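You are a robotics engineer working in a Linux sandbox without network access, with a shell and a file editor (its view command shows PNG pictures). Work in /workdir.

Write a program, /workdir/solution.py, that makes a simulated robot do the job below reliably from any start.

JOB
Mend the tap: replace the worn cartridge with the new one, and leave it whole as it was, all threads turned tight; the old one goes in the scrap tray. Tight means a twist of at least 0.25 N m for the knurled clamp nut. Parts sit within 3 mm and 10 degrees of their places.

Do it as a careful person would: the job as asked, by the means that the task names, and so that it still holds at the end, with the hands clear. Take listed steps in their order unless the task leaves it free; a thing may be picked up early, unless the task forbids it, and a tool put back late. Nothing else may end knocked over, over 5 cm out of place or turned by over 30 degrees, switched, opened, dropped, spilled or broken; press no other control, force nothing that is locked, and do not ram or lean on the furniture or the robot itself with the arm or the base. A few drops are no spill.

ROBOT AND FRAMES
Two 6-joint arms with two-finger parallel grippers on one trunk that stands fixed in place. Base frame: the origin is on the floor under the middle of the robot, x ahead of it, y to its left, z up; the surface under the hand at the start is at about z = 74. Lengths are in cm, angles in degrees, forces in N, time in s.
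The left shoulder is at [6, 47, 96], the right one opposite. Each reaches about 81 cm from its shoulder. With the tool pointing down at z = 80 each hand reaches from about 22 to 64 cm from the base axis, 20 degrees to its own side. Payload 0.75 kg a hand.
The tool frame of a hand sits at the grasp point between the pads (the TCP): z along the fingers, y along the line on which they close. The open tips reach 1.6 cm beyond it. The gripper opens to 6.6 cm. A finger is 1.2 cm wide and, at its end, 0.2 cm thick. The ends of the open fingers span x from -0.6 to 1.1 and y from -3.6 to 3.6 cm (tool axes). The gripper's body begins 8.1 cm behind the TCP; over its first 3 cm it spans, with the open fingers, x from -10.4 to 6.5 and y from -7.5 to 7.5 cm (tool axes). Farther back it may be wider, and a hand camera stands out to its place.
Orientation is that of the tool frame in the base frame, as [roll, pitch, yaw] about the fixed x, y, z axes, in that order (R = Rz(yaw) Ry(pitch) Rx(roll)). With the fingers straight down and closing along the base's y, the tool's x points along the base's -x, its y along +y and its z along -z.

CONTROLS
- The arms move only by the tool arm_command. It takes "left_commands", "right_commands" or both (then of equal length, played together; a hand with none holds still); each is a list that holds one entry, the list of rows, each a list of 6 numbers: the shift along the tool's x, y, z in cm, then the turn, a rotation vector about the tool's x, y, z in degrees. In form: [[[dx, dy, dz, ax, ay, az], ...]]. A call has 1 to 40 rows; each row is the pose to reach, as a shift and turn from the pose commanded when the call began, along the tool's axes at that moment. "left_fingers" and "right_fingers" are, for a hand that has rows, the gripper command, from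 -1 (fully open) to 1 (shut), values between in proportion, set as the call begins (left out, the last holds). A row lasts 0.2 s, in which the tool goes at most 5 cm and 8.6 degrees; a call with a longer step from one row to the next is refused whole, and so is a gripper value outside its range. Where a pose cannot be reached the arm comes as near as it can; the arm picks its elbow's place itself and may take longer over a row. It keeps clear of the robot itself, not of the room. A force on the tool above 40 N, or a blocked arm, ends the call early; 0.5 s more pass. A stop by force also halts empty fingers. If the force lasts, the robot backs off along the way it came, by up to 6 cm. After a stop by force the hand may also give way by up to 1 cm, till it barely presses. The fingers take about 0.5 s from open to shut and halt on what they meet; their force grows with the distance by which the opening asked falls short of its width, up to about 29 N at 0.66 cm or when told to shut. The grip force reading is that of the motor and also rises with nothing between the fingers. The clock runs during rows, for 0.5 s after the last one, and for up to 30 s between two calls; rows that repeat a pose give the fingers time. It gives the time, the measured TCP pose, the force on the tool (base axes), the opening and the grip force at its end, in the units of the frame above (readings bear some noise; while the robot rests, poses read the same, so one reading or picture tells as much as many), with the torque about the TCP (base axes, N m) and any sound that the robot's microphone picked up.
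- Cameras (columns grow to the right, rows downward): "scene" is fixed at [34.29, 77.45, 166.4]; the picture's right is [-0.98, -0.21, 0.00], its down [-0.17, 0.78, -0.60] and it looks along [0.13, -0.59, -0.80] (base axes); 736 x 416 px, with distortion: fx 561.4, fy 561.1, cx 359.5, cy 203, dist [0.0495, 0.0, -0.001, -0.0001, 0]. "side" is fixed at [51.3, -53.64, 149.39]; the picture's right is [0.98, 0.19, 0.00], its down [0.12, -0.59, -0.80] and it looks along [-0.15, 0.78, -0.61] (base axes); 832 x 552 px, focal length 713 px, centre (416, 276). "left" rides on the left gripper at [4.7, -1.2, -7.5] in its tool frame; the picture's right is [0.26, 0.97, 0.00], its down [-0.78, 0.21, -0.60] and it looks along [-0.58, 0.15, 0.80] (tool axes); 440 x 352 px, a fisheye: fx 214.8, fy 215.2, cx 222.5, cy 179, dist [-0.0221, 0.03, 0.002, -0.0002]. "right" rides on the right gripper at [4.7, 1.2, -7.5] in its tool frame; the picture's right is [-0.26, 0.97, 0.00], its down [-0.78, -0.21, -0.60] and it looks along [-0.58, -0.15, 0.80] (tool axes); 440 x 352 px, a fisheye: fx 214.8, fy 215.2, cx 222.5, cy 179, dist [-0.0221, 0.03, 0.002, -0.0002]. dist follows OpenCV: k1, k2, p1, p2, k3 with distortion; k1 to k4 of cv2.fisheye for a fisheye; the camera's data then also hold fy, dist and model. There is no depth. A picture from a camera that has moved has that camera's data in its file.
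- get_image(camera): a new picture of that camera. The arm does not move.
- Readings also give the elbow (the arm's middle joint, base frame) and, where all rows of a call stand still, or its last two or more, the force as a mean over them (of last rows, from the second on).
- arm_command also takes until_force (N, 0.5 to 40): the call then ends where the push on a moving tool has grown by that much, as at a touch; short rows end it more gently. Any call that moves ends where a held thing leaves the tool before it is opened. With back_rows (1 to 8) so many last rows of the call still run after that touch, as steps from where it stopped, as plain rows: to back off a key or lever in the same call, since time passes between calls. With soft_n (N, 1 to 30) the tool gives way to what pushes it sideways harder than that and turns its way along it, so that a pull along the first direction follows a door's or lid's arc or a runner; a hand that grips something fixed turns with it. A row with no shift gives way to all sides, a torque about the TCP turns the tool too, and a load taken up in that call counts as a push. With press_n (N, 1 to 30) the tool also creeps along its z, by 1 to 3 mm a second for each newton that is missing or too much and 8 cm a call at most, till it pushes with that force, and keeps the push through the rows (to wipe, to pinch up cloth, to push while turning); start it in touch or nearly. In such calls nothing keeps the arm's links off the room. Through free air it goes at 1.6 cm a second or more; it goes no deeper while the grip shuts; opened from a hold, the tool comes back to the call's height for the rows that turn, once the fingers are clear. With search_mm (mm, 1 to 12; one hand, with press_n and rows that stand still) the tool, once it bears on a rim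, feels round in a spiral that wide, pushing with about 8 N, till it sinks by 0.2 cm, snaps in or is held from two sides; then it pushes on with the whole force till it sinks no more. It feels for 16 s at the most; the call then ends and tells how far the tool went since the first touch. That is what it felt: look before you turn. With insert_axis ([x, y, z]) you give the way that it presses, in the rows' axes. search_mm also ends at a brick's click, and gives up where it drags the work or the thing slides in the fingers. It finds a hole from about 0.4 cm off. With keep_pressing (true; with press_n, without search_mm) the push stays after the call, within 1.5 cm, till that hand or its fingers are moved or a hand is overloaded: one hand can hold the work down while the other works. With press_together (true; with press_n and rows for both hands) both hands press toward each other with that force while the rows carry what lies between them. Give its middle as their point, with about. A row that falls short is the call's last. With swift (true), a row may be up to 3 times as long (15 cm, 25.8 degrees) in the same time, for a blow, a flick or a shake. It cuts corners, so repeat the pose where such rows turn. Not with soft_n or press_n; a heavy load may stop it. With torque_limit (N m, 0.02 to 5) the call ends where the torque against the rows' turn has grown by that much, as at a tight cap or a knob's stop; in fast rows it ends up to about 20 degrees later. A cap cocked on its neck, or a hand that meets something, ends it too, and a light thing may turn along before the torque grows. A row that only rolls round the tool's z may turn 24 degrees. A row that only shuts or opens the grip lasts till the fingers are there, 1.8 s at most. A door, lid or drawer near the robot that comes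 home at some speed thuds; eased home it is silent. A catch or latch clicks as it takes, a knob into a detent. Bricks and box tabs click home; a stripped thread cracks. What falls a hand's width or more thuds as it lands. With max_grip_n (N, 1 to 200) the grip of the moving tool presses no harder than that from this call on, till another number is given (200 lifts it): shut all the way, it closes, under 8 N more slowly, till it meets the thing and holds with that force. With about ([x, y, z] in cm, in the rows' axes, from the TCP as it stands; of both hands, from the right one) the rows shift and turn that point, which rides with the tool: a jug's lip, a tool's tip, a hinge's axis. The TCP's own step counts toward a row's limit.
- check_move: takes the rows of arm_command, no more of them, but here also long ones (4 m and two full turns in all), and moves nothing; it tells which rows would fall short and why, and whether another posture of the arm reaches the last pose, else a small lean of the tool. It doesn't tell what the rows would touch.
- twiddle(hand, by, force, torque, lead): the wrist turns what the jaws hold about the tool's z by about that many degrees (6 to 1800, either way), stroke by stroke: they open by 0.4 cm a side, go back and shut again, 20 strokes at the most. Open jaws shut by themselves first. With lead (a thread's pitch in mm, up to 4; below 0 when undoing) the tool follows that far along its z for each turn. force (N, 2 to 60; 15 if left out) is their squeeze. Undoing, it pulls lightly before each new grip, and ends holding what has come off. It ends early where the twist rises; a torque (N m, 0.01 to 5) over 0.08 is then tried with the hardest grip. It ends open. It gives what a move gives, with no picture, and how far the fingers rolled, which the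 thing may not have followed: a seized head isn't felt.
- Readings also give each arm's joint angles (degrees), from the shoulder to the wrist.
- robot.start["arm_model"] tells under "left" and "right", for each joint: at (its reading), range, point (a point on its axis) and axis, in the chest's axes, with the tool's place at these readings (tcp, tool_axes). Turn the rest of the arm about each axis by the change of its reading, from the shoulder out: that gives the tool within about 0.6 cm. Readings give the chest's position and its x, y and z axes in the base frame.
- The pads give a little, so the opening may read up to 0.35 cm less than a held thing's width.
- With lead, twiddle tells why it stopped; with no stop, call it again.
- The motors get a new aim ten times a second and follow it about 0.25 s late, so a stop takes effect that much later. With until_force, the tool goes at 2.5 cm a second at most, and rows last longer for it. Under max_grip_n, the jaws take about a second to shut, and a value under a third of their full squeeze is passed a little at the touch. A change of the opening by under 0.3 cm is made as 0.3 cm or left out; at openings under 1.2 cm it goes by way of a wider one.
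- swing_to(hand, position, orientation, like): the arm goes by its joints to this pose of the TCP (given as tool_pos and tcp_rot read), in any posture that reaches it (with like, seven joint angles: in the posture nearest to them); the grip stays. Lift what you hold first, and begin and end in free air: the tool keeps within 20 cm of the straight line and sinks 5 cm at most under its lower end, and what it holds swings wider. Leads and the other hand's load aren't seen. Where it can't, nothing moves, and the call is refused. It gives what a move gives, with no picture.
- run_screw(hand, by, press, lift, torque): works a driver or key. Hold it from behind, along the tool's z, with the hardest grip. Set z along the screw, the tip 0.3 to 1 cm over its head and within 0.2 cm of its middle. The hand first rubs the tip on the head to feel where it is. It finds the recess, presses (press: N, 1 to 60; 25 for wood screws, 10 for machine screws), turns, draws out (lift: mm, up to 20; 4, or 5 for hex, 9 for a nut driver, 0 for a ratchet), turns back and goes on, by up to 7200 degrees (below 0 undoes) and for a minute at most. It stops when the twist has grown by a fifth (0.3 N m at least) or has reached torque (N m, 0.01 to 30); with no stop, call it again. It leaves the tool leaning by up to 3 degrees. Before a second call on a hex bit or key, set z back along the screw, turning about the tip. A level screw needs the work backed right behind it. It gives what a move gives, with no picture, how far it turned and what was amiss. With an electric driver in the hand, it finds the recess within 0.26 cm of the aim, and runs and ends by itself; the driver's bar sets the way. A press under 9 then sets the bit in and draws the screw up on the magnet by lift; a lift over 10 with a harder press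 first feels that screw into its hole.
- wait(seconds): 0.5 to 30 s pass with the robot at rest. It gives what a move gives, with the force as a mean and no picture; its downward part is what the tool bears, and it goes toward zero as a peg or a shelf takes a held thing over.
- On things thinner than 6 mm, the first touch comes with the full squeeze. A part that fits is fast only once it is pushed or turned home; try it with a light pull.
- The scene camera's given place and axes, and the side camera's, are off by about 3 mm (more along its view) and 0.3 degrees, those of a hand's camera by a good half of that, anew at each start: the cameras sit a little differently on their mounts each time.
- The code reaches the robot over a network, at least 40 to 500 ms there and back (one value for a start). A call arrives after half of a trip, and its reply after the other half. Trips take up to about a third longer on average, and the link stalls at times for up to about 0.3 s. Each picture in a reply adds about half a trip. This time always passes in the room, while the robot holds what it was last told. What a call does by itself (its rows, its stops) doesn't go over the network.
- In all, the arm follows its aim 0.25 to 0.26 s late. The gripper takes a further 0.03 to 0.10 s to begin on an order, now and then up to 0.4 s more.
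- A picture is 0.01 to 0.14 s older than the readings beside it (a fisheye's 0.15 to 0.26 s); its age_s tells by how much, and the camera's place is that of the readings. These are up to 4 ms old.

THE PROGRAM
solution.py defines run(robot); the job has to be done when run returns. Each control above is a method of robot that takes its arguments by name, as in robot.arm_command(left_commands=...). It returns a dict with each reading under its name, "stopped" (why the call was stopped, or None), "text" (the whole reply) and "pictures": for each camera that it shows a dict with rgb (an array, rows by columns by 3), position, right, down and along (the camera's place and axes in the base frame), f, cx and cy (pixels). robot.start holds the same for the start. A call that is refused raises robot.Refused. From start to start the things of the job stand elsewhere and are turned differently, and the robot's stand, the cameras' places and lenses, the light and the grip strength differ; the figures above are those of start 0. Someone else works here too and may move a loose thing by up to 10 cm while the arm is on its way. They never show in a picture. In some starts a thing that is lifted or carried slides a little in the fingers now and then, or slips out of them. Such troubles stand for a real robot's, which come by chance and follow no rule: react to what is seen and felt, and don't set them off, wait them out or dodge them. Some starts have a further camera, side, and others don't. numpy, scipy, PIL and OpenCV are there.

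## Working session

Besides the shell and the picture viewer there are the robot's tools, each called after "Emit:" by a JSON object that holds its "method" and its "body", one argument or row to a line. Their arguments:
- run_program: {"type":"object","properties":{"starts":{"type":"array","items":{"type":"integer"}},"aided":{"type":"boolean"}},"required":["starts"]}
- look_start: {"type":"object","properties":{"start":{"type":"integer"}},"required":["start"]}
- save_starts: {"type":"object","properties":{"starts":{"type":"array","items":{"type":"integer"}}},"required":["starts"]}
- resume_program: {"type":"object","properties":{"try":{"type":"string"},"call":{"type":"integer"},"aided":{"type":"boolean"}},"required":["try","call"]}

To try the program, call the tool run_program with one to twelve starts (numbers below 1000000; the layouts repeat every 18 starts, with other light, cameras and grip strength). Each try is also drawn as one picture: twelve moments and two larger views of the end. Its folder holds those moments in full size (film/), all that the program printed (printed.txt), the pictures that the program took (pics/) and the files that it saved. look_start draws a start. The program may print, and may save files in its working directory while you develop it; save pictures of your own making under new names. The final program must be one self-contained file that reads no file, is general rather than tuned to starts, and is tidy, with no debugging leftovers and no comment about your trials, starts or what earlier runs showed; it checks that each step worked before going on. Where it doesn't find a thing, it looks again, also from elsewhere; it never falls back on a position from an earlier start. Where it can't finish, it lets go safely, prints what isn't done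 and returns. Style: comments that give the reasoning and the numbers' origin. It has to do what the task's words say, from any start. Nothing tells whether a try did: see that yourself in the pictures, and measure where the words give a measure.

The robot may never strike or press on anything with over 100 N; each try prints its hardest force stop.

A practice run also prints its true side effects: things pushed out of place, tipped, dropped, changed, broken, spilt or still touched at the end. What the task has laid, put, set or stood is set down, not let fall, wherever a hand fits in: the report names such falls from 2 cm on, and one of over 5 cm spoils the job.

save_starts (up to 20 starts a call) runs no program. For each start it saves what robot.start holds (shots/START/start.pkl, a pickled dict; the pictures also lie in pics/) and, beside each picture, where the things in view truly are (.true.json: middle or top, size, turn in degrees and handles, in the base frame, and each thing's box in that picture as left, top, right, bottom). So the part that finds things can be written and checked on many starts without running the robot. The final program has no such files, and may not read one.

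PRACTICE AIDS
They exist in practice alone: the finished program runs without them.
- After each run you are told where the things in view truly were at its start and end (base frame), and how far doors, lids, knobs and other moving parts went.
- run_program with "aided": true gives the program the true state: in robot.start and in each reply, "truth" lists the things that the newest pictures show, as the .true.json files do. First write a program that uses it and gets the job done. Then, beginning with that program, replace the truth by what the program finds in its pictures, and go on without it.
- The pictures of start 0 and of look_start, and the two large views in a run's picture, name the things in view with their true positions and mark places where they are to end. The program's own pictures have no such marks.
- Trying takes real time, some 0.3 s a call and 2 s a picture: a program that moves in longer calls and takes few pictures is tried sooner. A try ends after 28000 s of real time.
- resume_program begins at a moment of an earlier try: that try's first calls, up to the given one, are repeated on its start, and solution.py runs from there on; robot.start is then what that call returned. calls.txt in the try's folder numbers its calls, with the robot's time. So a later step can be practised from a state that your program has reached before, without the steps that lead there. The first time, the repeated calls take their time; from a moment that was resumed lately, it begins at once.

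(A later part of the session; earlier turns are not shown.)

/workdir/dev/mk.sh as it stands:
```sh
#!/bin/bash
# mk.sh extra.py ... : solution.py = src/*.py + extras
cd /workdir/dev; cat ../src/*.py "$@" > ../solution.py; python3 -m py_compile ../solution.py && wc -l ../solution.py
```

```bash
cd /workdir/dev && ./mk.sh; sed -n '/put_on clamp/,/pick_up shroud/p' ../runs/048_start90/trace.txt | cut -c1-165 | head -120
```

```text
2074 ../solution.py
> put_on clamp nut n 259 t 513 wall 604
    fit 38 clamp nu q 0.93 [49.71 25.65 92.35] d [-0.01 -0.02  0.14] tilt 2.2 yaw -65.8 T [49.1, 25.3] y-11 t2 z92.0
    fit 38 clamp nu q 0.97 [49.71 25.62 92.38] d [-0.01 -0.06  0.16] tilt 2.1 yaw -65.8 T [49.1, 25.3] y-11 t2 z92.0
    press 4   4s d [ 0.13 -0.04 -1.8 ] F [ 0.5 -0.3 11.9] | anchored d [-0.02  0.    0.02] F [ 2.3 -0.8  0.4] foot [49.66 25.39 86.31] w 4.92
> check_seat clamp nut n 270 t 533 wall 632
    fit 39 clamp nu q 0.88 [49.6  25.39 86.29] d [ 0.01  0.   -0.01] tilt 0.1 yaw -67.8 T [49.0, 25.0] y-13 t0 z86.1
forced alarm; trying again
> recover clamp nut n 272 t 535 wall 635
> take_off clamp nut n 273 t 538 wall 637
    fit 40 clamp nu q 0.85 [49.59 25.37 86.28] d [-0.   -0.01  0.08] tilt 0.1 yaw -67.8 T [49.0, 25.0] y-13 t0 z86.1
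    press 8 up  3s d [-0.24  0.14  0.56] F [ 3.1 -1.5 -5.2] | anchored d [ 0.03 -0.02 -0.1 ] F [ 6.6 -2.9  1.9] foot [49.33 25.52 86.56] w 4.89
   STOP 290 stopped in row 6 (left hand): the held thing left the tool
    roll 320.0 -> 110.6 Mz 0.02 p [47.32 22.42 88.86] F [-2.5  1.3 -1.2] w 0.0
    press 8 up  3s d [-0.16  0.11  1.53] F [ 0.5 -0.5 -2.9] | anchored d [-0.14  0.07 -0.17] F [ 4.9 -1.9 -0.6] foot  w 0.0
the clamp nut slipped; trying again
> recover clamp nut n 292 t 566 wall 669
> take_off clamp nut n 295 t 570 wall 673
    fit 42 clamp nu q 0.79 [49.6  25.38 86.3 ] d [ 0.01 -0.01  0.1 ] tilt 0.2 yaw -67.8 T [49.0, 25.0] y-62 t0 z86.0
    press 8 up  3s d [-0.02 -0.01  0.02] F [-0.6  0.8 -9.8] | anchored d [ 0.02  0.02 -0.02] F [ 4.  -2.1  0.1] foot [49.58 25.4  86.1 ] w 4.92
    roll 320.0 -> 319.4 Mz 0.05 p [49.4  25.7  88.28] F [ 3.3 -1.8 -0.8] w 4.92
    press 8 up  3s d [-0.3   0.05  0.79] F [ 2.3 -0.6 -4.3] | anchored d [ 0.01  0.02 -0.12] F [ 5.4 -2.6 -0.1] foot [49.26 25.48 86.76] w 4.92
    press 30 up  4s d [-0.22  0.07  5.05] F [-0.1 -0.5 -4.2] | anchored d [-0.04  0.05 -0.04] F [ 3.1 -1.2  0.2] foot [48.94 25.62 91.77] w 4.92
> stand_aside clamp nut n 319 t 608 wall 721
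    fit 44 clamp nu q 0.93 [34.66 46.15 93.94] d [-0.06 -0.05  0.31] tilt 0.8 yaw 156.4 T [34.0, 45.6] y121 t1 z93.6
    fit 44 clamp nu q 0.92 [34.67 46.14 93.95] d [-0.05 -0.05  0.32] tilt 0.5 yaw 156.4 T [34.0, 45.6] y121 t1 z93.6
> set_down clamp nut n 323 t 616 wall 733
    press 3   5s d [-0.01 -0.01 -1.21] F [ 0.4 -0.3  1.7] | anchored d [-0.02  0.01 -0.01] F [ 1.5  0.6 -1.6] foot [32.25 45.95 74.9 ] w 4.92
    press 3   5s d [ 0.09  0.04 -0.62] F [-0.7  0.2  5.4] | anchored d [0.   0.   0.01] F [ 1.9 -0.3  0.2] foot [32.35 45.99 74.29] w 4.92
    press 3   5s d [-0.02  0.   -0.01] F [-2.4  0.4  6.6] | anchored d [0. 0. 0.] F [1.2 0.4 2.2] foot [32.33 46.   74.28] w 4.92
    fit 45 clamp nu q 0.90 [32.32 45.48 74.04] d [-0.01 -0.51  0.04] tilt 0.2 yaw 156.7 T [31.6, 45.0] y119 t0 z74.0
    fit 46 pressure q 0.51 [49.45 25.43 86.99] d [-0.14  0.05  0.2 ] tilt 0.2 yaw 0.6 T [48.6, 25.1] y-92 t26 z87.3
> pick_up clamp nut n 337 t 648 wall 770
    fit 47 clamp nu q 0.80 [32.3  45.49 74.05] d [-0.02  0.01  0.05] tilt 0.2 yaw 156.7 T [31.6, 45.0] y119 t0 z74.0
    fit 48 clamp nu q 0.92 [32.29 45.5  74.13] d [-0.01  0.01  0.08] tilt 0.2 yaw 156.7 T [31.6, 45.0] y119 t0 z74.0
    grip left 0 calls 8 w 4.92 j6 1 held [0.19 0.02 2.13] F [-1.4  0.2  0. ]
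> put_on clamp nut n 350 t 669 wall 791
    fit 49 clamp nu q 0.95 [49.94 25.76 92.46] d [0.02 0.06 0.21] tilt 2.5 yaw -133.7 T [49.3, 25.4] y-171 t3 z92.0
    fit 49 clamp nu q 0.96 [49.96 25.78 92.46] d [0.04 0.07 0.2 ] tilt 3.0 yaw -133.6 T [49.3, 25.4] y-171 t3 z92.0
    press 4   4s d [-0.03 -0.01 -0.31] F [-2.6  0.1  6.1] | anchored d [-0.01  0.    0.  ] F [ 0.6 -0.7  2.7] foot [49.52 25.33 88.12] w 4.92
    press 7  {'search_mm': 4} 18s d [-0.14  0.11  0.06] F [-2.5 -0.6  5.1] | anchored d [ 0.   -0.01  0.01] F [ 3.3 -2.1  1.8] foot [49.41 25.4  88.19] w 4.92
    press 7  {'search_mm': 4} 18s d [-0.22  0.06  0.04] F [12.4 -4.3  5.9] | anchored d [0.03 0.01 0.02] F [ 2.1 -0.9 -0.6] foot [49.31 25.45 88.26] w 4.92
the clamp nut did not find its way in; trying again
> recover clamp nut n 364 t 725 wall 885
    press 30 up  4s d [-0.26  0.17  4.81] F [ 0.2 -0.1 -3.6] | anchored d [-0.11  0.06 -0.27] F [ 5.3 -2.   0.3] foot [48.88 25.71 92.79] w 4.92
> stand_aside clamp nut n 366 t 728 wall 890
    fit 50 clamp nu q 0.96 [34.91 46.05 93.68] d [ 0.06 -0.01 -0.03] tilt 2.5 yaw 157.6 T [34.3, 45.5] y120 t3 z93.2
    fit 50 clamp nu q 0.98 [34.85 46.05 93.72] d [-0.   -0.02  0.01] tilt 3.5 yaw 157.6 T [34.3, 45.5] y120 t3 z93.2
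> set_down clamp nut n 368 t 733 wall 898
    press 3   5s d [-0.03  0.01 -1.2 ] F [ 0.6 -0.5  1.9] | anchored d [-0.03  0.01 -0.01] F [ 1.9  0.8 -1.3] foot [32.11 46.03 74.84] w 4.92
    press 3   5s d [ 0.12  0.02 -0.59] F [0.8 0.4 5.3] | anchored d [-0.01 -0.01  0.  ] F [2.7 1.  0.5] foot [32.24 46.05 74.25] w 4.92
    fit 51 clamp nu q 0.89 [32.16 45.53 74.04] d [-0.08 -0.51  0.04] tilt 0.2 yaw 158.2 T [31.4, 45.1] y119 t0 z74.0
> retrieve clamp nut n 376 t 750 wall 919
> seek clamp nut n 376 t 750 wall 919
    fit 52 clamp nu q 0.90 [32.16 45.54 74.03] d [-0.    0.01  0.03] tilt 0.1 yaw -0.0 T [31.4, 45.1] y119 t0 z74.0
    fit 52 clamp nu-INV q 0.46 [32.17 45.54 74.02] d [0.01 0.01 0.02] tilt 0.1 yaw 0.0 T [31.4, 45.1] y119 t0 z74.0
    lying 52 clamp nu q 0.00 [38.03 40.84 76.41] head 68 T [31.4, 45.1] y119 t0 z74.0
    fit 53 pressure q 0.54 [49.57 25.35 86.75] d [-0.02 -0.04 -0.24] tilt 0.2 yaw 0.6 T [48.6, 25.2] y-93 t33 z87.1
> pick_up clamp nut n 382 t 763 wall 934
    fit 54 clamp nu q 0.91 [32.17 45.58 74.05] d [0.01 0.04 0.05] tilt 0.2 yaw -0.0 T [31.4, 45.1] y119 t0 z74.0
    fit 55 clamp nu q 0.93 [32.15 45.57 74.13] d [-0.02 -0.01  0.08] tilt 0.2 yaw 0.0 T [31.4, 45.1] y119 t0 z74.0
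    grip left 0 calls 8 w 4.92 j6 0 held [0.06 0.04 2.12] F [-3.4  0.9  0.7]
> put_on clamp nut n 395 t 786 wall 955
    fit 56 clamp nu q 0.96 [49.61 25.66 92.28] d [-0.05 -0.09  0.13] tilt 2.3 yaw 69.8 T [49.0, 25.2] y-172 t2 z92.0
    fit 56 clamp nu q 0.96 [49.62 25.6  92.33] d [-0.04 -0.15  0.18] tilt 2.4 yaw 69.8 T [49.0, 25.2] y-172 t2 z92.0
    press 4   4s d [-0.03  0.03  0.01] F [-1.4  0.9  5.6] | anchored d [0.   0.   0.01] F [ 3.4 -1.8  1.3] foot [49.62 25.39 88.08] w 4.92
    press 7  {'search_mm': 4} 18s d [-0.22  0.12 -0.01] F [ 8.2 -3.9 10.3] | anchored d [ 0.01 -0.01  0.02] F [ 4.2 -2.1  2.5] foot [49.47 25.46 88.09] w 4.92
    press 7  {'search_mm': 4} 18s d [-0.14  0.07  0.04] F [15.3 -5.6  5.6] | anchored d [0.   0.   0.03] F [ 4.6 -2.8  0.8] foot [49.4  25.51 88.16] w 4.92
the clamp nut did not find its way in; trying again
> recover clamp nut n 410 t 842 wall 1050
    press 30 up  4s d [-0.21  0.07  4.87] F [ 1.3 -0.2 -3.1] | anchored d [-0.08 -0.01  0.01] F [ 2.1 -0.9 -0.6] foot [49.06 25.59 93.04] w 4.92
> stand_aside clamp nut n 412 t 846 wall 1055
    fit 57 clamp nu q 0.93 [34.83 46.03 93.56] d [-0.02 -0.01  0.03] tilt 1.6 yaw 1.4 T [34.2, 45.5] y120 t2 z93.2
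    fit 57 clamp nu q 0.94 [34.81 46.02 93.58] d [-0.04 -0.03  0.05] tilt 1.9 yaw 1.4 T [34.2, 45.5] y120 t2 z93.2
> set_down clamp nut n 414 t 850 wall 1063
    press 3   5s d [-0.09 -0.02 -1.22] F [ 0.3 -1.   1.7] | anchored d [-0.01  0.   -0.01] F [ 1.3  0.3 -2.1] foot [31.99 46.1  74.89] w 4.92
    press 3   5s d [ 0.13  0.06 -0.65] F [-0.8  0.4  8.7] | anchored d [0.   0.   0.01] F [ 0.2 -0.7  2.8] foot [32.13 46.16 74.25] w 4.92
    fit 58 clamp nu q 0.80 [32.06 45.65 74.04] d [-0.06 -0.51  0.04] tilt 0.2 yaw 1.9 T [31.3, 45.2] y119 t0 z74.0
> retrieve clamp nut n 422 t 868 wall 1085
> seek clamp nut n 422 t 868 wall 1085
    fit 59 clamp nu q 0.91 [32.06 45.66 74.04] d [-0.    0.01  0.04] tilt 0.1 yaw -0.0 T [31.3, 45.2] y119 t0 z74.0
    fit 59 clamp nu-INV q 0.50 [32.1  45.7  74.04] d [0.04 0.05 0.04] tilt 0.5 yaw -0.0 T [31.3, 45.2] y119 t0 z74.0
    lying 59 clamp nu q 0.00 [37.68 41.3  76.43] head 68 T [31.3, 45.2] y119 t0 z74.0
    fit 60 pressure q 0.57 [49.62 25.42 86.36] d [ 0.03  0.04 -0.39] tilt 0.2 yaw 0.6 T [48.6, 25.2] y-91 t33 z87.1
> pick_up clamp nut n 428 t 880 wall 1100
    fit 61 clamp nu q 0.90 [32.07 45.67 74.05] d [0.   0.01 0.05] tilt 0.2 yaw -0.0 T [31.3, 45.2] y119 t0 z74.0
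    fit 62 clamp nu q 0.94 [32.06 45.67 74.13] d [-0.01  0.    0.08] tilt 0.3 yaw 0.0 T [31.3, 45.2] y119 t0 z74.0
    grip left 0 calls 8 w 4.92 j6 1 held [0.17 0.03 2.04] F [-1.3 -0.4 -0.5]
> put_on clamp nut n 441 t 902 wall 1120
    fit 63 clamp nu q 0.95 [49.71 25.4  92.4 ] d [-0.01 -0.01  0.14] tilt 2.4 yaw 68.9 T [49.1, 25.0] y-172 t2 z92.0
    fit 63 clamp nu q 0.95 [49.71 25.38 92.41] d [-0.01 -0.03  0.16] tilt 2.3 yaw 68.9 T [49.1, 25.0] y-172 t2 z92.0
    press 4   4s d [-0.08  0.02  0.09] F [ 0.7 -0.6  4.7] | anchored d [ 0.   -0.01  0.01] F [ 0.7 -1.2  0.9] foot [49.56 25.36 87.98] w 4.92
    press 7  {'search_mm': 4} 18s d [-0.3   0.07  0.1 ] F [0.2 3.2 7.7] | anchored d [0.04 0.02 0.  ] F [ 4.2 -1.9  1.6] foot [49.37 25.43 88.08] w 4.92
    press 7  {'search_mm': 4} 18s d [-0.18  0.05  0.04] F [ 8.1 -1.   7.1] | anchored d [0.02 0.   0.02] F [ 5.8 -2.5  2. ] foot [49.29 25.46 88.14] w 4.92
the clamp nut did not find its way in; trying again
> recover clamp nut n 458 t 961 wall 1207
    press 30 up  4s d [-0.22  0.1   4.85] F [ 2.  -0.6 -3.3] | anchored d [-0.07  0.03 -0.13] F [ 4.3 -1.7 -0.3] foot [48.95 25.61 92.86] w 4.92
> stand_aside clamp nut n 460 t 965 wall 1212
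    fit 64 clamp nu q 0.95 [35.03 46.19 93.67] d [ 0.04 -0.02  0.06] tilt 2.2 yaw 0.2 T [34.4, 45.7] y119 t3 z93.3
    fit 64 clamp nu q 0.96 [34.97 46.2  93.72] d [-0.02 -0.01  0.11] tilt 3.1 yaw 0.2 T [34.4, 45.7] y119 t3 z93.3
> set_down clamp nut n 462 t 969 wall 1218
    press 3   5s d [-0.06 -0.03 -1.25] F [0.9 0.2 1.9] | anchored d [-0.02  0.01 -0.01] F [ 1.7  0.1 -1.3] foot [32.24 45.92 74.94] w 4.92
    press 3   5s d [ 0.14  0.03 -0.73] F [-0.4  0.8 10.9] | anchored d [ 0.   -0.01  0.01] F [ 1.9 -0.9  2. ] foot [32.39 45.94 74.22] w 4.92
    fit 65 clamp nu q 0.84 [32.28 45.43 74.05] d [-0.11 -0.51  0.05] tilt 0.2 yaw 0.6 T [31.6, 44.9] y117 t0 z74.0
> retrieve clamp nut n 470 t 987 wall 1236
> seek clamp nut n 470 t 987 wall 1236
    fit 66 clamp nu q 0.91 [32.28 45.44 74.04] d [0.   0.   0.04] tilt 0.2 yaw -0.0 T [31.6, 44.9] y117 t0 z74.0
    fit 66 clamp nu-INV q 0.48 [32.29 45.45 74.04] d [0.01 0.02 0.04] tilt 0.2 yaw -0.0 T [31.6, 44.9] y117 t0 z74.0
    lying 66 clamp nu q 0.00 [37.89 40.86 76.41] head 67 T [31.6, 44.9] y117 t0 z74.0
    fit 67 pressure q 0.57 [49.6  25.35 86.71] d [ 0.01 -0.04  0.35] tilt 0.3 yaw 0.6 T [48.6, 25.2] y-86 t34 z87.0
> pick_up clamp nut n 476 t 999 wall 1252
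    fit 68 clamp nu q 0.86 [32.28 45.41 74.04] d [-0.01 -0.02  0.04] tilt 0.2 yaw -0.0 T [31.6, 44.9] y117 t0 z74.0
    fit 69 clamp nu q 0.93 [32.26 45.48 74.13] d [-0.01  0.07  0.1 ] tilt 0.3 yaw 0.0 T [31.6, 44.9] y117 t0 z74.0
    grip left 0 calls 8 w 4.92 j6 1 held [0.25 0.03 2.04] F [-1.8 -0.1  1.3]
> put_on clamp nut n 489 t 1021 wall 1272
    fit 70 clamp nu q 0.94 [49.73 25.61 92.29] d [-0.02 -0.05  0.15] tilt 2.3 yaw 69.4 T [49.1, 25.2] y-173 t2 z91.9
    fit 70 clamp nu q 0.95 [49.72 25.59 92.31] d [-0.03 -0.07  0.17] tilt 2.1 yaw 69.4 T [49.1, 25.2] y-173 t2 z91.9
    press 4   4s d [-0.05  0.04  0.04] F [-0.9  0.   3.9] | anchored d [ 0.   -0.01  0.01] F [ 1.3 -1.   0. ] foot [49.62 25.44 87.99] w 4.92
    press 7  {'search_mm': 4} 18s d [-0.29  0.13  0.13] F [ 6.5 -0.3  4.9] | anchored d [0.02 0.   0.02] F [ 4.9 -1.8  0.3] foot [49.42 25.54 88.14] w 4.92
    press 7  {'search_mm': 4} 18s d [ 0.03  0.02 -0.05] F [ 7.3 -2.  10.1] | anchored d [ 0.01 -0.01  0.01] F [ 4.5 -2.7  2.3] foot [49.52 25.52 88.1 ] w 4.92
the clamp nut did not find its way in; trying again
```

```bash
cd /workdir; ls; wc -l src/*.py
```

```text
__pycache__
dev
pics
runs
shots
solution.py
src
start0
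v
    97 src/a_head.py
   171 src/b_camera.py
   208 src/c_bench.py
   295 src/d_hand.py
   124 src/e_find.py
   350 src/f_part.py
   829 src/h_job.py
  2074 total
```

```bash
cd /workdir; cat src/a_head.py src/b_camera.py src/c_bench.py
```

```text
"""Replace the worn cartridge of a mixer tap.

The leaflet gives the stack from below: cartridge (lug in the notch), pressure ring, clamp nut,
shroud, lever (over the spout).  The left hand takes the stack off, stands the parts on the
bench and puts them back.  A cartridge that lies, or has to go, beyond its reach is passed on
by way of a spot on the bench that both hands reach.  Each step is checked by a picture or by the
fingers' opening; a part that slips, topples or has been moved is sought, set upright (on the
bench, or from hand to hand) and taken again.

The fits leave under a millimetre of play, while the arms' readings are off by millimetres and
degrees.  So the true pose of a hand is measured: the grain of the bench, seen by the fixed
camera, is a map, and each picture of a hand's camera is matched to it.  All places below are
in that map's frame (close to the base frame), in cm and degrees.  The sizes and colours of the
tap's parts are as the hands' cameras show them; those of the robot are from its description.
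"""
import contextlib
import copy
import functools
import itertools

import cv2
import numpy as np
from scipy.ndimage import gaussian_filter1d, map_coordinates, median_filter, uniform_filter1d
from scipy.optimize import least_squares
from scipy.spatial.transform import Rotation

BENCH_Z = 74.0                  # the top that the robot and the tap stand on
COLLAR_Z = BENCH_Z + 12.5       # the rim of the brass collar that takes the cartridge
LEVER_TOP = BENCH_Z + 17.5      # the top of the whole tap
UP = np.array([0.0, 0.0, 1.0])


class Trouble(Exception):
    """A step did not work and cannot be put right."""


class Mishap(Trouble):
    """A part slipped or would not go in; the step may be tried again."""


# ---------------------------------------------------------------------------------------------
# Geometry
# ---------------------------------------------------------------------------------------------

def turn(vector):
    """Rotation matrix of a rotation vector in degrees."""
    return Rotation.from_rotvec(np.array(vector, float), degrees=True).as_matrix()


def turn_of(matrix):
    """Rotation vector, in degrees, of a rotation matrix."""
    return Rotation.from_matrix(matrix).as_rotvec(degrees=True)


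def unit(v):
    return v / (np.linalg.norm(v, axis=-1, keepdims=True) + 1e-12)


def swing(a, b):
    """The smallest rotation that takes direction a to direction b."""
    axis = np.cross(a, b)
    return turn(unit(axis) * np.degrees(np.arctan2(np.linalg.norm(axis), np.dot(a, b))))


def angle_between(a, b):
    return np.degrees(np.arccos(np.clip(np.dot(unit(a), unit(b)), -1, 1)))


def wrap(angle):
    return (angle + 180) % 360 - 180


def bearing(v):
    return np.degrees(np.arctan2(v[1], v[0]))


def heading(angle):
    return np.array([np.cos(np.radians(angle)), np.sin(np.radians(angle)), 0.0])


def at_height(place, z):
    return np.array([place[0], place[1], z], float)


def apart(a, b):
    """Level distance between two places."""
    return float(np.hypot(a[0] - b[0], a[1] - b[1]))


def upright(R):
    """The orientation with its z axis set vertical."""
    return swing(R[:, 2], UP) @ R


def tool_rot(yaw, lean=0.0):
    """Fingers down, leaning ahead by `lean`.  At yaw 0 the camera is on the robot's side."""
    return turn([0, 0, yaw]) @ turn([0, -lean, 0]) @ np.diag([-1.0, 1.0, -1.0])


# ---------------------------------------------------------------------------------------------
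# Pictures
# ---------------------------------------------------------------------------------------------

def blur(image, sigma):
    return cv2.GaussianBlur(image, (0, 0), sigma)


def disc(radius):
    return cv2.getStructuringElement(cv2.MORPH_ELLIPSE, (2 * int(radius) + 1,) * 2)


class View:
    """One picture, with the lens and the pose (p, R) of its camera."""

    def __init__(self, picture):
        self.rgb = np.asarray(picture["rgb"])
        self.height, self.width = self.rgb.shape[:2]
        self.p = np.array(picture["position"], float)
        u, _, vt = np.linalg.svd(np.array([picture[k] for k in ("right", "down", "along")]).T)
        self.R = u @ vt
        self.focal = np.array([picture["f"], picture.get("fy", picture["f"])], float)
        self.centre = np.array([picture["cx"], picture["cy"]], float)
        self.fisheye = picture.get("model") == "fisheye"
        self.k = np.array(picture.get("dist", np.zeros(5)), float)
        self._tint = self._slopes = None

    def placed(self, p, R):
        """The same picture with another pose of the camera."""
        other = copy.copy(self)
        other.p, other.R = np.array(p, float), R
        return other

    def moved(self, step):
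        """The same picture with the camera shifted and turned by six numbers."""
        return self.placed(self.p + step[:3], turn(step[3:]) @ self.R)

    def offset(self, other):
        """The shift and turn that take another view's camera to this one's."""
        return np.r_[self.p - other.p, turn_of(self.R @ other.R.T)]

    def _bend(self, theta):
        t, k = theta ** 2, self.k
        return 1 + t * (k[0] + t * (k[1] + t * (k[2] + t * k[3])))

    def _distort(self, a, b):
        k, r2 = self.k, a * a + b * b
        gain = 1 + r2 * (k[0] + r2 * (k[1] + r2 * k[4]))
        return (a * gain + 2 * k[2] * a * b + k[3] * (r2 + 2 * a * a),
                b * gain + k[2] * (r2 + 2 * b * b) + 2 * k[3] * a * b)

    def project(self, points):
        q = (np.asarray(points, float) - self.p) @ self.R
        x, y, z = q[..., 0], q[..., 1], q[..., 2]
        if self.fisheye:
            r = np.hypot(x, y) + 1e-9
            theta = np.arctan2(r, z)
            gain = theta * self._bend(theta) / r
            a, b = x * gain, y * gain
        else:
            z = np.maximum(z, 1e-3)
            a, b = self._distort(x / z, y / z)
        return np.stack([a, b], -1) * self.focal + self.centre

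    def rays(self, pixels):
        q = (np.asarray(pixels, float) - self.centre) / self.focal
        a, b = q[..., 0], q[..., 1]
        if self.fisheye:
            r = theta = np.hypot(a, b) + 1e-9
            for _ in range(6):
                theta = r / self._bend(theta)
            rays = np.stack([np.sin(theta) * a / r, np.sin(theta) * b / r, np.cos(theta)], -1)
        else:
            x, y = a, b
            for _ in range(6):
                da, db = self._distort(x, y)
                x, y = x + a - da, y + b - db
            rays = unit(np.stack([x, y, np.ones_like(x)], -1))
        return rays @ self.R.T

    def hit(self, pixels, z):
        """Where the rays of these pixels meet the level z (far away, if they don't)."""
        d = self.rays(pixels)
        return self.p + d * ((z - self.p[2]) / np.minimum(d[..., 2:], -1e-3))

    def pixels(self):
        return np.stack(np.meshgrid(np.arange(self.width), np.arange(self.height)), -1)

    def shows(self, pixels, margin=3):
        """Whether pixels lie in the picture; a fisheye's corners are dark from 1.09 f on."""
        u, v = pixels[..., 0], pixels[..., 1]
        inside = (u > margin) & (u < self.width - margin) & (v > margin) & (v < self.height - margin)
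        if self.fisheye:
            inside &= np.linalg.norm((pixels - self.centre) / self.focal, axis=-1) < 1.06
        return inside

    def passes(self, balls):
        """The mask of the pixels whose rays miss some balls, given as (middle, radius)."""
        rays, mask = self.rays(self.pixels()), np.ones((self.height, self.width), bool)
        for middle, radius in balls:
            way = middle - self.p
            mask &= rays @ unit(way) < np.sqrt(max(0, 1 - radius ** 2 / (way @ way)))
        return mask

    def sample(self, image, points, how=cv2.INTER_LINEAR):
        """The values of an image of this view at a 2-D array of points."""
        uv = self.project(points).astype(np.float32)
        return cv2.remap(image, uv[..., 0], uv[..., 1], how)

    def tint(self):
        """Redness log(r/g), yellowness log(g/b) and lightness log(g), less those of the bench.

        Measured against the bench, they don't depend on the camera's gain or colour cast.
        """
        if self._tint is None:
            log = np.log(blur(self.rgb.astype(np.float32), 0.7) + 4)
            tint = np.dstack([log[..., 0] - log[..., 1], log[..., 1] - log[..., 2], log[..., 1]])
            spot = self.hit(self.pixels(), BENCH_Z)
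            near = (np.abs(spot[..., 0] - 43) < 25) & (np.abs(spot[..., 1] - 15) < 50)
            warm = tint[near & (tint > [0.03, 0.1, np.log(50)]).all(2)]
            if len(warm) < 500:
                warm = tint.reshape(-1, 3)
            # The bench has the commonest of the warm colours.
            counts, reds, yellows = np.histogram2d(warm[:, 0], warm[:, 1], 50)
            i, j = np.unravel_index(blur(counts, 1.5).argmax(), counts.shape)
            wood = warm[np.hypot(warm[:, 0] - reds[i], (warm[:, 1] - yellows[j]) / 2) < 0.08]
            self._tint = tint - np.median(wood if len(wood) else warm, 0)
        return self._tint

    def edges_along(self, points, tangents):
        """How well (-1 to 1) the picture's edges run along contours, given as rows of points."""
        if self._slopes is None:
            # The structure tensor; from 3 % a pixel on, all edges count about alike.
            dv, du = np.gradient(blur(np.log(self.rgb.astype(np.float32) + 20), 1.2), axis=(0, 1))
            tensor = np.dstack([(du * du).sum(2), (du * dv).sum(2), (dv * dv).sum(2)])
            tensor = blur(tensor / (tensor[..., :1] + tensor[..., 2:] + 0.03 ** 2), 1.0)
            self._slopes = tensor * self.shows(self.pixels())[..., None]
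        u, v = np.moveaxis(unit(self.project(points + 0.01 * tangents) - self.project(points)), 2, 0)
        uu, uv, vv = np.moveaxis(self.sample(self._slopes, points), 2, 0)
        return ((uu - vv) * (v * v - u * u) - 4 * uv * u * v).mean(1)


def level_grid(centre, z, half, step):
    """A square of points at the level z; rows run along x, columns along y."""
    s = np.arange(-round(half / step), round(half / step) + 1) * step
    x, y = np.meshgrid(centre[0] + s, centre[1] + s, indexing="ij")
    return np.dstack([x, y, np.full_like(x, z)])


def find_edges(view, image, points, tangents, reach, signed=False):
    """Look across the picture of a contour, `reach` pixels to either side, for the best edge.

    Gives the edges' pixels, the contour's normals and the edges' steepness.  With `signed`,
    only edges count that get lighter toward the contour's left.
    """
    uv = view.project(points)
    along = unit(view.project(points + 1e-3 * tangents) - uv)
    normal = np.c_[along[:, 1], -along[:, 0]]
    s = np.arange(-reach - 2, reach + 2.01, 0.25)
    line = uv[:, None] + s[None, :, None] * normal[:, None]
    slopes = np.array([gaussian_filter1d(map_coordinates(
        channel, [line[..., 1], line[..., 0]], order=1, mode="nearest"), 3, axis=1, order=1) * 4
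        for channel in np.moveaxis(np.atleast_3d(image), 2, 0)])
    steep = slopes.mean(0) if signed else np.sqrt((slopes ** 2).mean(0))
    # Only true peaks count, and of two like ones the nearer.
    peak = (steep >= np.roll(steep, 1, 1)) & (steep > np.roll(steep, -1, 1)) & (np.abs(s) <= reach)
    best = (steep * peak * (1 - 0.5 * (s / reach) ** 2)).argmax(1)
    rows = np.arange(len(uv))
    return uv + s[best, None] * normal, normal, (steep * peak)[rows, best] * view.shows(uv)


# ---------------------------------------------------------------------------------------------
# The bench as a map
# ---------------------------------------------------------------------------------------------

def band_pass(image, mask, fine, coarse):
    """Keep the detail between two scales (pixels), from the masked pixels alone."""
    def mean(sigma):
        return blur(image * mask, sigma) / (blur(mask, sigma) + 1e-4)
    return (mean(fine) - mean(coarse)) * mask


class Bench:
    """The grain of the bench from above, and the matching of pictures to it."""

    STEP = 0.125                # cm a cell: about a hand camera's pixel from working height

    def __init__(self):
        x, y = np.meshgrid(np.arange(16, 92, self.STEP), np.arange(-44, 76, self.STEP), indexing="ij")
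        self.points = np.dstack([x, y, np.full_like(x, BENCH_Z)])
        self.views = []
        self.hidden = []        # balls, as (middle, radius)
        self.rebuild()

    def wood(self, view):
        """The picture's log lightness, and the mask of what has the bench's colour."""
        red, yellow, light = np.moveaxis(view.tint(), 2, 0)
        rays = view.rays(view.pixels())
        usable = (light > -0.9) & (rays[..., 2] < -0.3) & view.shows(view.pixels(), 1)
        plain = usable & (np.abs(red) < 0.1) & (np.abs(yellow) < 0.2)
        # Knots are redder, as the tap's block is, but under 4.5 cm across.
        brown = usable & ~plain & (red > 0) & (red < 0.4) & (np.abs(yellow) < 0.25)
        count, labels, stats, middles = cv2.connectedComponentsWithStats((~plain).astype(np.uint8))
        size = stats[:, 2:4].max(1) * np.linalg.norm(view.hit(middles, BENCH_Z) - view.p, axis=1)
        share = np.bincount(labels.ravel(), brown.ravel(), count) / np.maximum(stats[:, 4], 1)
        mask = (plain | ((size / view.focal[0] < 4.5) & (share > 0.95))[labels]) & view.passes(self.hidden)
        return (np.log(view.rgb.astype(np.float32).mean(2) + 4),
                cv2.erode(mask.astype(np.uint8), disc(2)).astype(np.float32))

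    @staticmethod
    def flatten(view, image, mask, points):
        return (view.sample(image, points, cv2.INTER_CUBIC),
                (view.sample(mask, points) > 0.99).astype(np.float32))

    def rebuild(self):
        views, self.views = self.views, []
        self.total = np.zeros(self.points.shape[:2], np.float32)
        self.weight = np.zeros_like(self.total)
        for view in views:
            self.add(view)

    def add(self, view):
        """Blend a picture of known pose into the map; finer pixels count for more."""
        image, mask = self.flatten(view, *self.wood(view), self.points)
        distance = np.linalg.norm(self.points - view.p, axis=2)
        cells_a_pixel = distance ** 2 / (view.p[2] - BENCH_Z) / view.focal[0] / self.STEP
        weight = (mask / (1 + cells_a_pixel ** 2)).astype(np.float32)
        self.total += weight * band_pass(image, mask, 0.3, 2.0 / self.STEP)
        self.weight += weight
        self.views.append(view)

    def hide_tap(self, place, radius):
        """Leave the tap out of the pictures, for its chrome mirrors the wood."""
        self.hidden = [(at_height(place, z), radius) for z in np.arange(LEVER_TOP - 0.5, BENCH_Z + 3, -4)]

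    def rescale(self, factor, about):
        """Stretch the map's frame about a point of the bench."""
        self.views = [v.placed(about + factor * (v.p - about), v.R) for v in self.views]
        self.rebuild()

    def is_bare(self, place, radius):
        """Whether the pictures showed nothing but wood round this place."""
        near = np.linalg.norm(self.points[::3, ::3, :2] - place[:2], axis=2) < radius
        return near.any() and (self.weight[::3, ::3][near] > 0).mean() > 0.97

    def shows_taken(self, view, place, rows):
        """Whether a picture's top rows show something other than wood on much of 6 by 6 cm."""
        square = level_grid(place, BENCH_Z, 3, 0.25)
        pixels, wood = view.project(square), self.flatten(view, *self.wood(view), square)[1]
        return np.mean(view.shows(pixels, 5) & (pixels[..., 1] < rows) & (wood == 0)) > 0.4

    def strangers(self, view, known):
        """Where a picture shows a small thing that is neither on the map nor one of the known balls.

        The clearest come first.  The robot, which is dark and large, is left out.
        """
        _, labels, stats, _ = cv2.connectedComponentsWithStats(np.uint8(view.tint()[..., 2] < -0.7))
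        robot = cv2.dilate(np.uint8((stats[labels, 4] > 3000) & (labels > 0)), disc(6)) > 0
        free = ~robot & view.shows(view.pixels(), 5) & view.passes(self.hidden + known)
        points, grain, mapped = self._layer(view, 4)
        cell, (image, wood) = 4 * self.STEP, self.flatten(view, *self.wood(view), points)
        seen = mapped * (view.sample(np.float32(free), points) > 0.99)
        misfit = np.abs(band_pass(image, seen, 0.4, 2.0 / cell) - band_pass(grain, seen, 0.1, 2.0 / cell))
        strange = seen * np.maximum(1 - wood, np.minimum(1, misfit / 0.15))
        # Shadows change wide areas, a part some 4 cm only.
        score = blur(strange, 1.2 / cell) - 1.5 * blur(strange, 5 / cell)
        peaks = (score == cv2.dilate(score, disc(4 / cell))) & (score > 0.1)
        return points[peaks][np.argsort(-score[peaks])]

    def _layer(self, view, skip):
        """The part of the map that a camera may see, with every skip-th cell."""
        reach = 1.5 * (view.p[2] - BENCH_Z) + 4
        middle = view.hit(view.centre, BENCH_Z) * 0.5 + view.p * 0.5
        if not view.fisheye:
            middle, reach = self.points.mean((0, 1)), 100
        low, high = [np.maximum(0, (middle[:2] + d - self.points[0, 0, :2]) / self.STEP).astype(int)
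                     for d in (-reach, reach)]
        part = np.s_[low[0]:high[0]:skip, low[1]:high[1]:skip]
        grain = self.total / (self.weight + 1e-9)
        return (self.points[part], blur(grain, 0.4 * skip)[part],
                (self.weight[part] > 0).astype(np.float32))

    @staticmethod
    def _compare(points, first, second, scales, eyes):
        """Compare two flattened pictures, each with its mask.

        Gives their correlation, their weighted misfits, and how these fall with the shift and turn
        of each camera at `eyes` (of the first picture; of the second they rise).
        """
        cell, mask = points[1, 0, 0] - points[0, 0, 0], first[1] * second[1]
        ok = cv2.erode(mask, disc(1)) > 0
        if ok.sum() * cell ** 2 < 60:       # less than 60 cm2 of common wood says nothing
            return 0.0, np.zeros(0), np.zeros((len(eyes), 0, 6))
        a, b = [band_pass(g, mask, scales[0] / cell, scales[1] / cell) for g in (first[0], second[0])]
        a, b = a / a[ok].std(), b / b[ok].std()
        dx, dy = [g[ok] for g in np.gradient((a + b) / 2, cell)]
        a, b = a[ok], b[ok]
        # Misfits are alike over about 1 cm2, which makes one sample; steep rays count most.
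        spread = 1.48 * np.median(np.abs(a - b)) + 0.05
        weight, slopes = cell / spread / np.hypot(1, (a - b) / (1.5 * spread)), []
        for ray in (points[ok] - eye for eye in eyes):
            pull = np.c_[dx, dy, -(dx * ray[:, 0] + dy * ray[:, 1]) / ray[:, 2]]
            slopes.append(np.c_[pull, np.radians(np.cross(ray, pull))])
            weight = weight * -unit(ray)[:, 2]
        return unit(weight * a) @ unit(weight * b), weight * (a - b), weight[:, None] * np.array(slopes)

    def _refine(self, view, picture, layer, scales, rounds, prior):
        """Gauss-Newton on the camera's pose; gives the view and the grains' correlation."""
        points, *grain = layer
        cell = points[1, 0, 0] - points[0, 0, 0]
        image = blur(picture[0], 0.4 * cell / self.STEP)
        start, stiffness = prior
        score = 0.0
        for _ in range(rounds):
            seen = self.flatten(view, image, picture[1], points)
            score, misfit, (slopes,) = self._compare(points, seen, grain, scales, [view.p])
            step = 1.2 * np.linalg.solve(slopes.T @ slopes + np.diag(stiffness),
                                         slopes.T @ misfit - stiffness * view.offset(start))
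            view = view.moved(step)
            if np.abs(step).max() < 0.08 * cell:
                break
        return view, score

    def adjust(self):
        """Move all cameras of the map at once, till each two of their pictures agree.

        A fixed camera that looks aslant and is half a degree off stretches the map by some per
        cent.  Pictures from several sides agree only on the true plane, so this undoes it.
        """
        points, given, count = self.points[::2, ::2], self.views, len(self.views)
        pictures = [(blur(image, 0.8), mask) for image, mask in map(self.wood, given)]
        stiffness = np.repeat([1 / (2.0 if view.fisheye else 0.4) ** 2 for view in given], 6)
        for scales in [(0.5, 2.5)] * 2 + [(0.25, 1.2)] * 6:
            seen = [self.flatten(view, *picture, points) for view, picture in zip(self.views, pictures)]
            normal = np.diag(stiffness)
            pull = -stiffness * np.concatenate([v.offset(g) for v, g in zip(self.views, given)])
            for i, j in itertools.combinations(range(count), 2):
                _, misfit, slopes = self._compare(points, seen[i], seen[j], scales,
                                                  [self.views[i].p, self.views[j].p])
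                slopes, unknowns = np.c_[slopes[0], -slopes[1]], np.r_[6 * i:6 * i + 6, 6 * j:6 * j + 6]
                normal[np.ix_(unknowns, unknowns)] += slopes.T @ slopes
                pull[unknowns] += slopes.T @ misfit
            steps = 1.2 * np.linalg.solve(normal, pull).reshape(count, 6)
            self.views = [view.moved(step) for view, step in zip(self.views, steps)]
        self.rebuild()

    def _guesses(self, view, picture, layer, spread):
        """The best few poses among tilts of up to `spread` degrees, each at its best shift."""
        points, grain, known = layer
        cell, slack = points[1, 0, 0] - points[0, 0, 0], 5
        target = np.pad(band_pass(grain, known, 0.6, 2.5 / cell), slack)
        image, found = blur(picture[0], 1.6), []
        tilts = np.arange(-spread, spread + 0.1, 2.0)
        for tilt in [(a, b, c) for a in tilts for b in tilts for c in (-3, 0, 3)]:
            guess = view.placed(view.p, turn(tilt) @ view.R)
            seen, mask = self.flatten(guess, image, picture[1], points)
            seen = np.clip(band_pass(seen, mask * known, 0.6, 2.5 / cell), -0.06, 0.06)
            match = cv2.matchTemplate(target, seen, cv2.TM_CCORR) / (np.linalg.norm(seen) + 1e-6)
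            i, j = np.unravel_index(match.argmax(), match.shape)
            found.append((match.max(), guess.placed(view.p + cell * np.array([i - slack, j - slack, 0]),
                                                    guess.R)))
        return [guess for _, guess in sorted(found, key=lambda f: -f[0])[:5]]

    def match(self, view, cm, degrees):
        """The view with its true pose, given one that is good to about so many cm and degrees.

        Also gives the correlation of the picture with the map: about 0.9 where they fit.
        """
        picture = self.wood(view)
        prior = view, 1 / np.repeat([cm, degrees], 3) ** 2.0
        coarse = self._layer(view, 4)
        guesses = self._guesses(view, picture, coarse, 2 * round(degrees)) if degrees >= 2 else [view]
        view, score = max((self._refine(g, picture, coarse, (0.5, 2.5), 8, prior) for g in guesses),
                          key=lambda found: found[1])
        for skip, scales in ((2, (0.25, 1.2)), (1, (0.15, 0.8)))[:2 if view.fisheye else 1]:
            view, score = self._refine(view, picture, self._layer(view, skip), scales, 7, prior)
        return view, score
```

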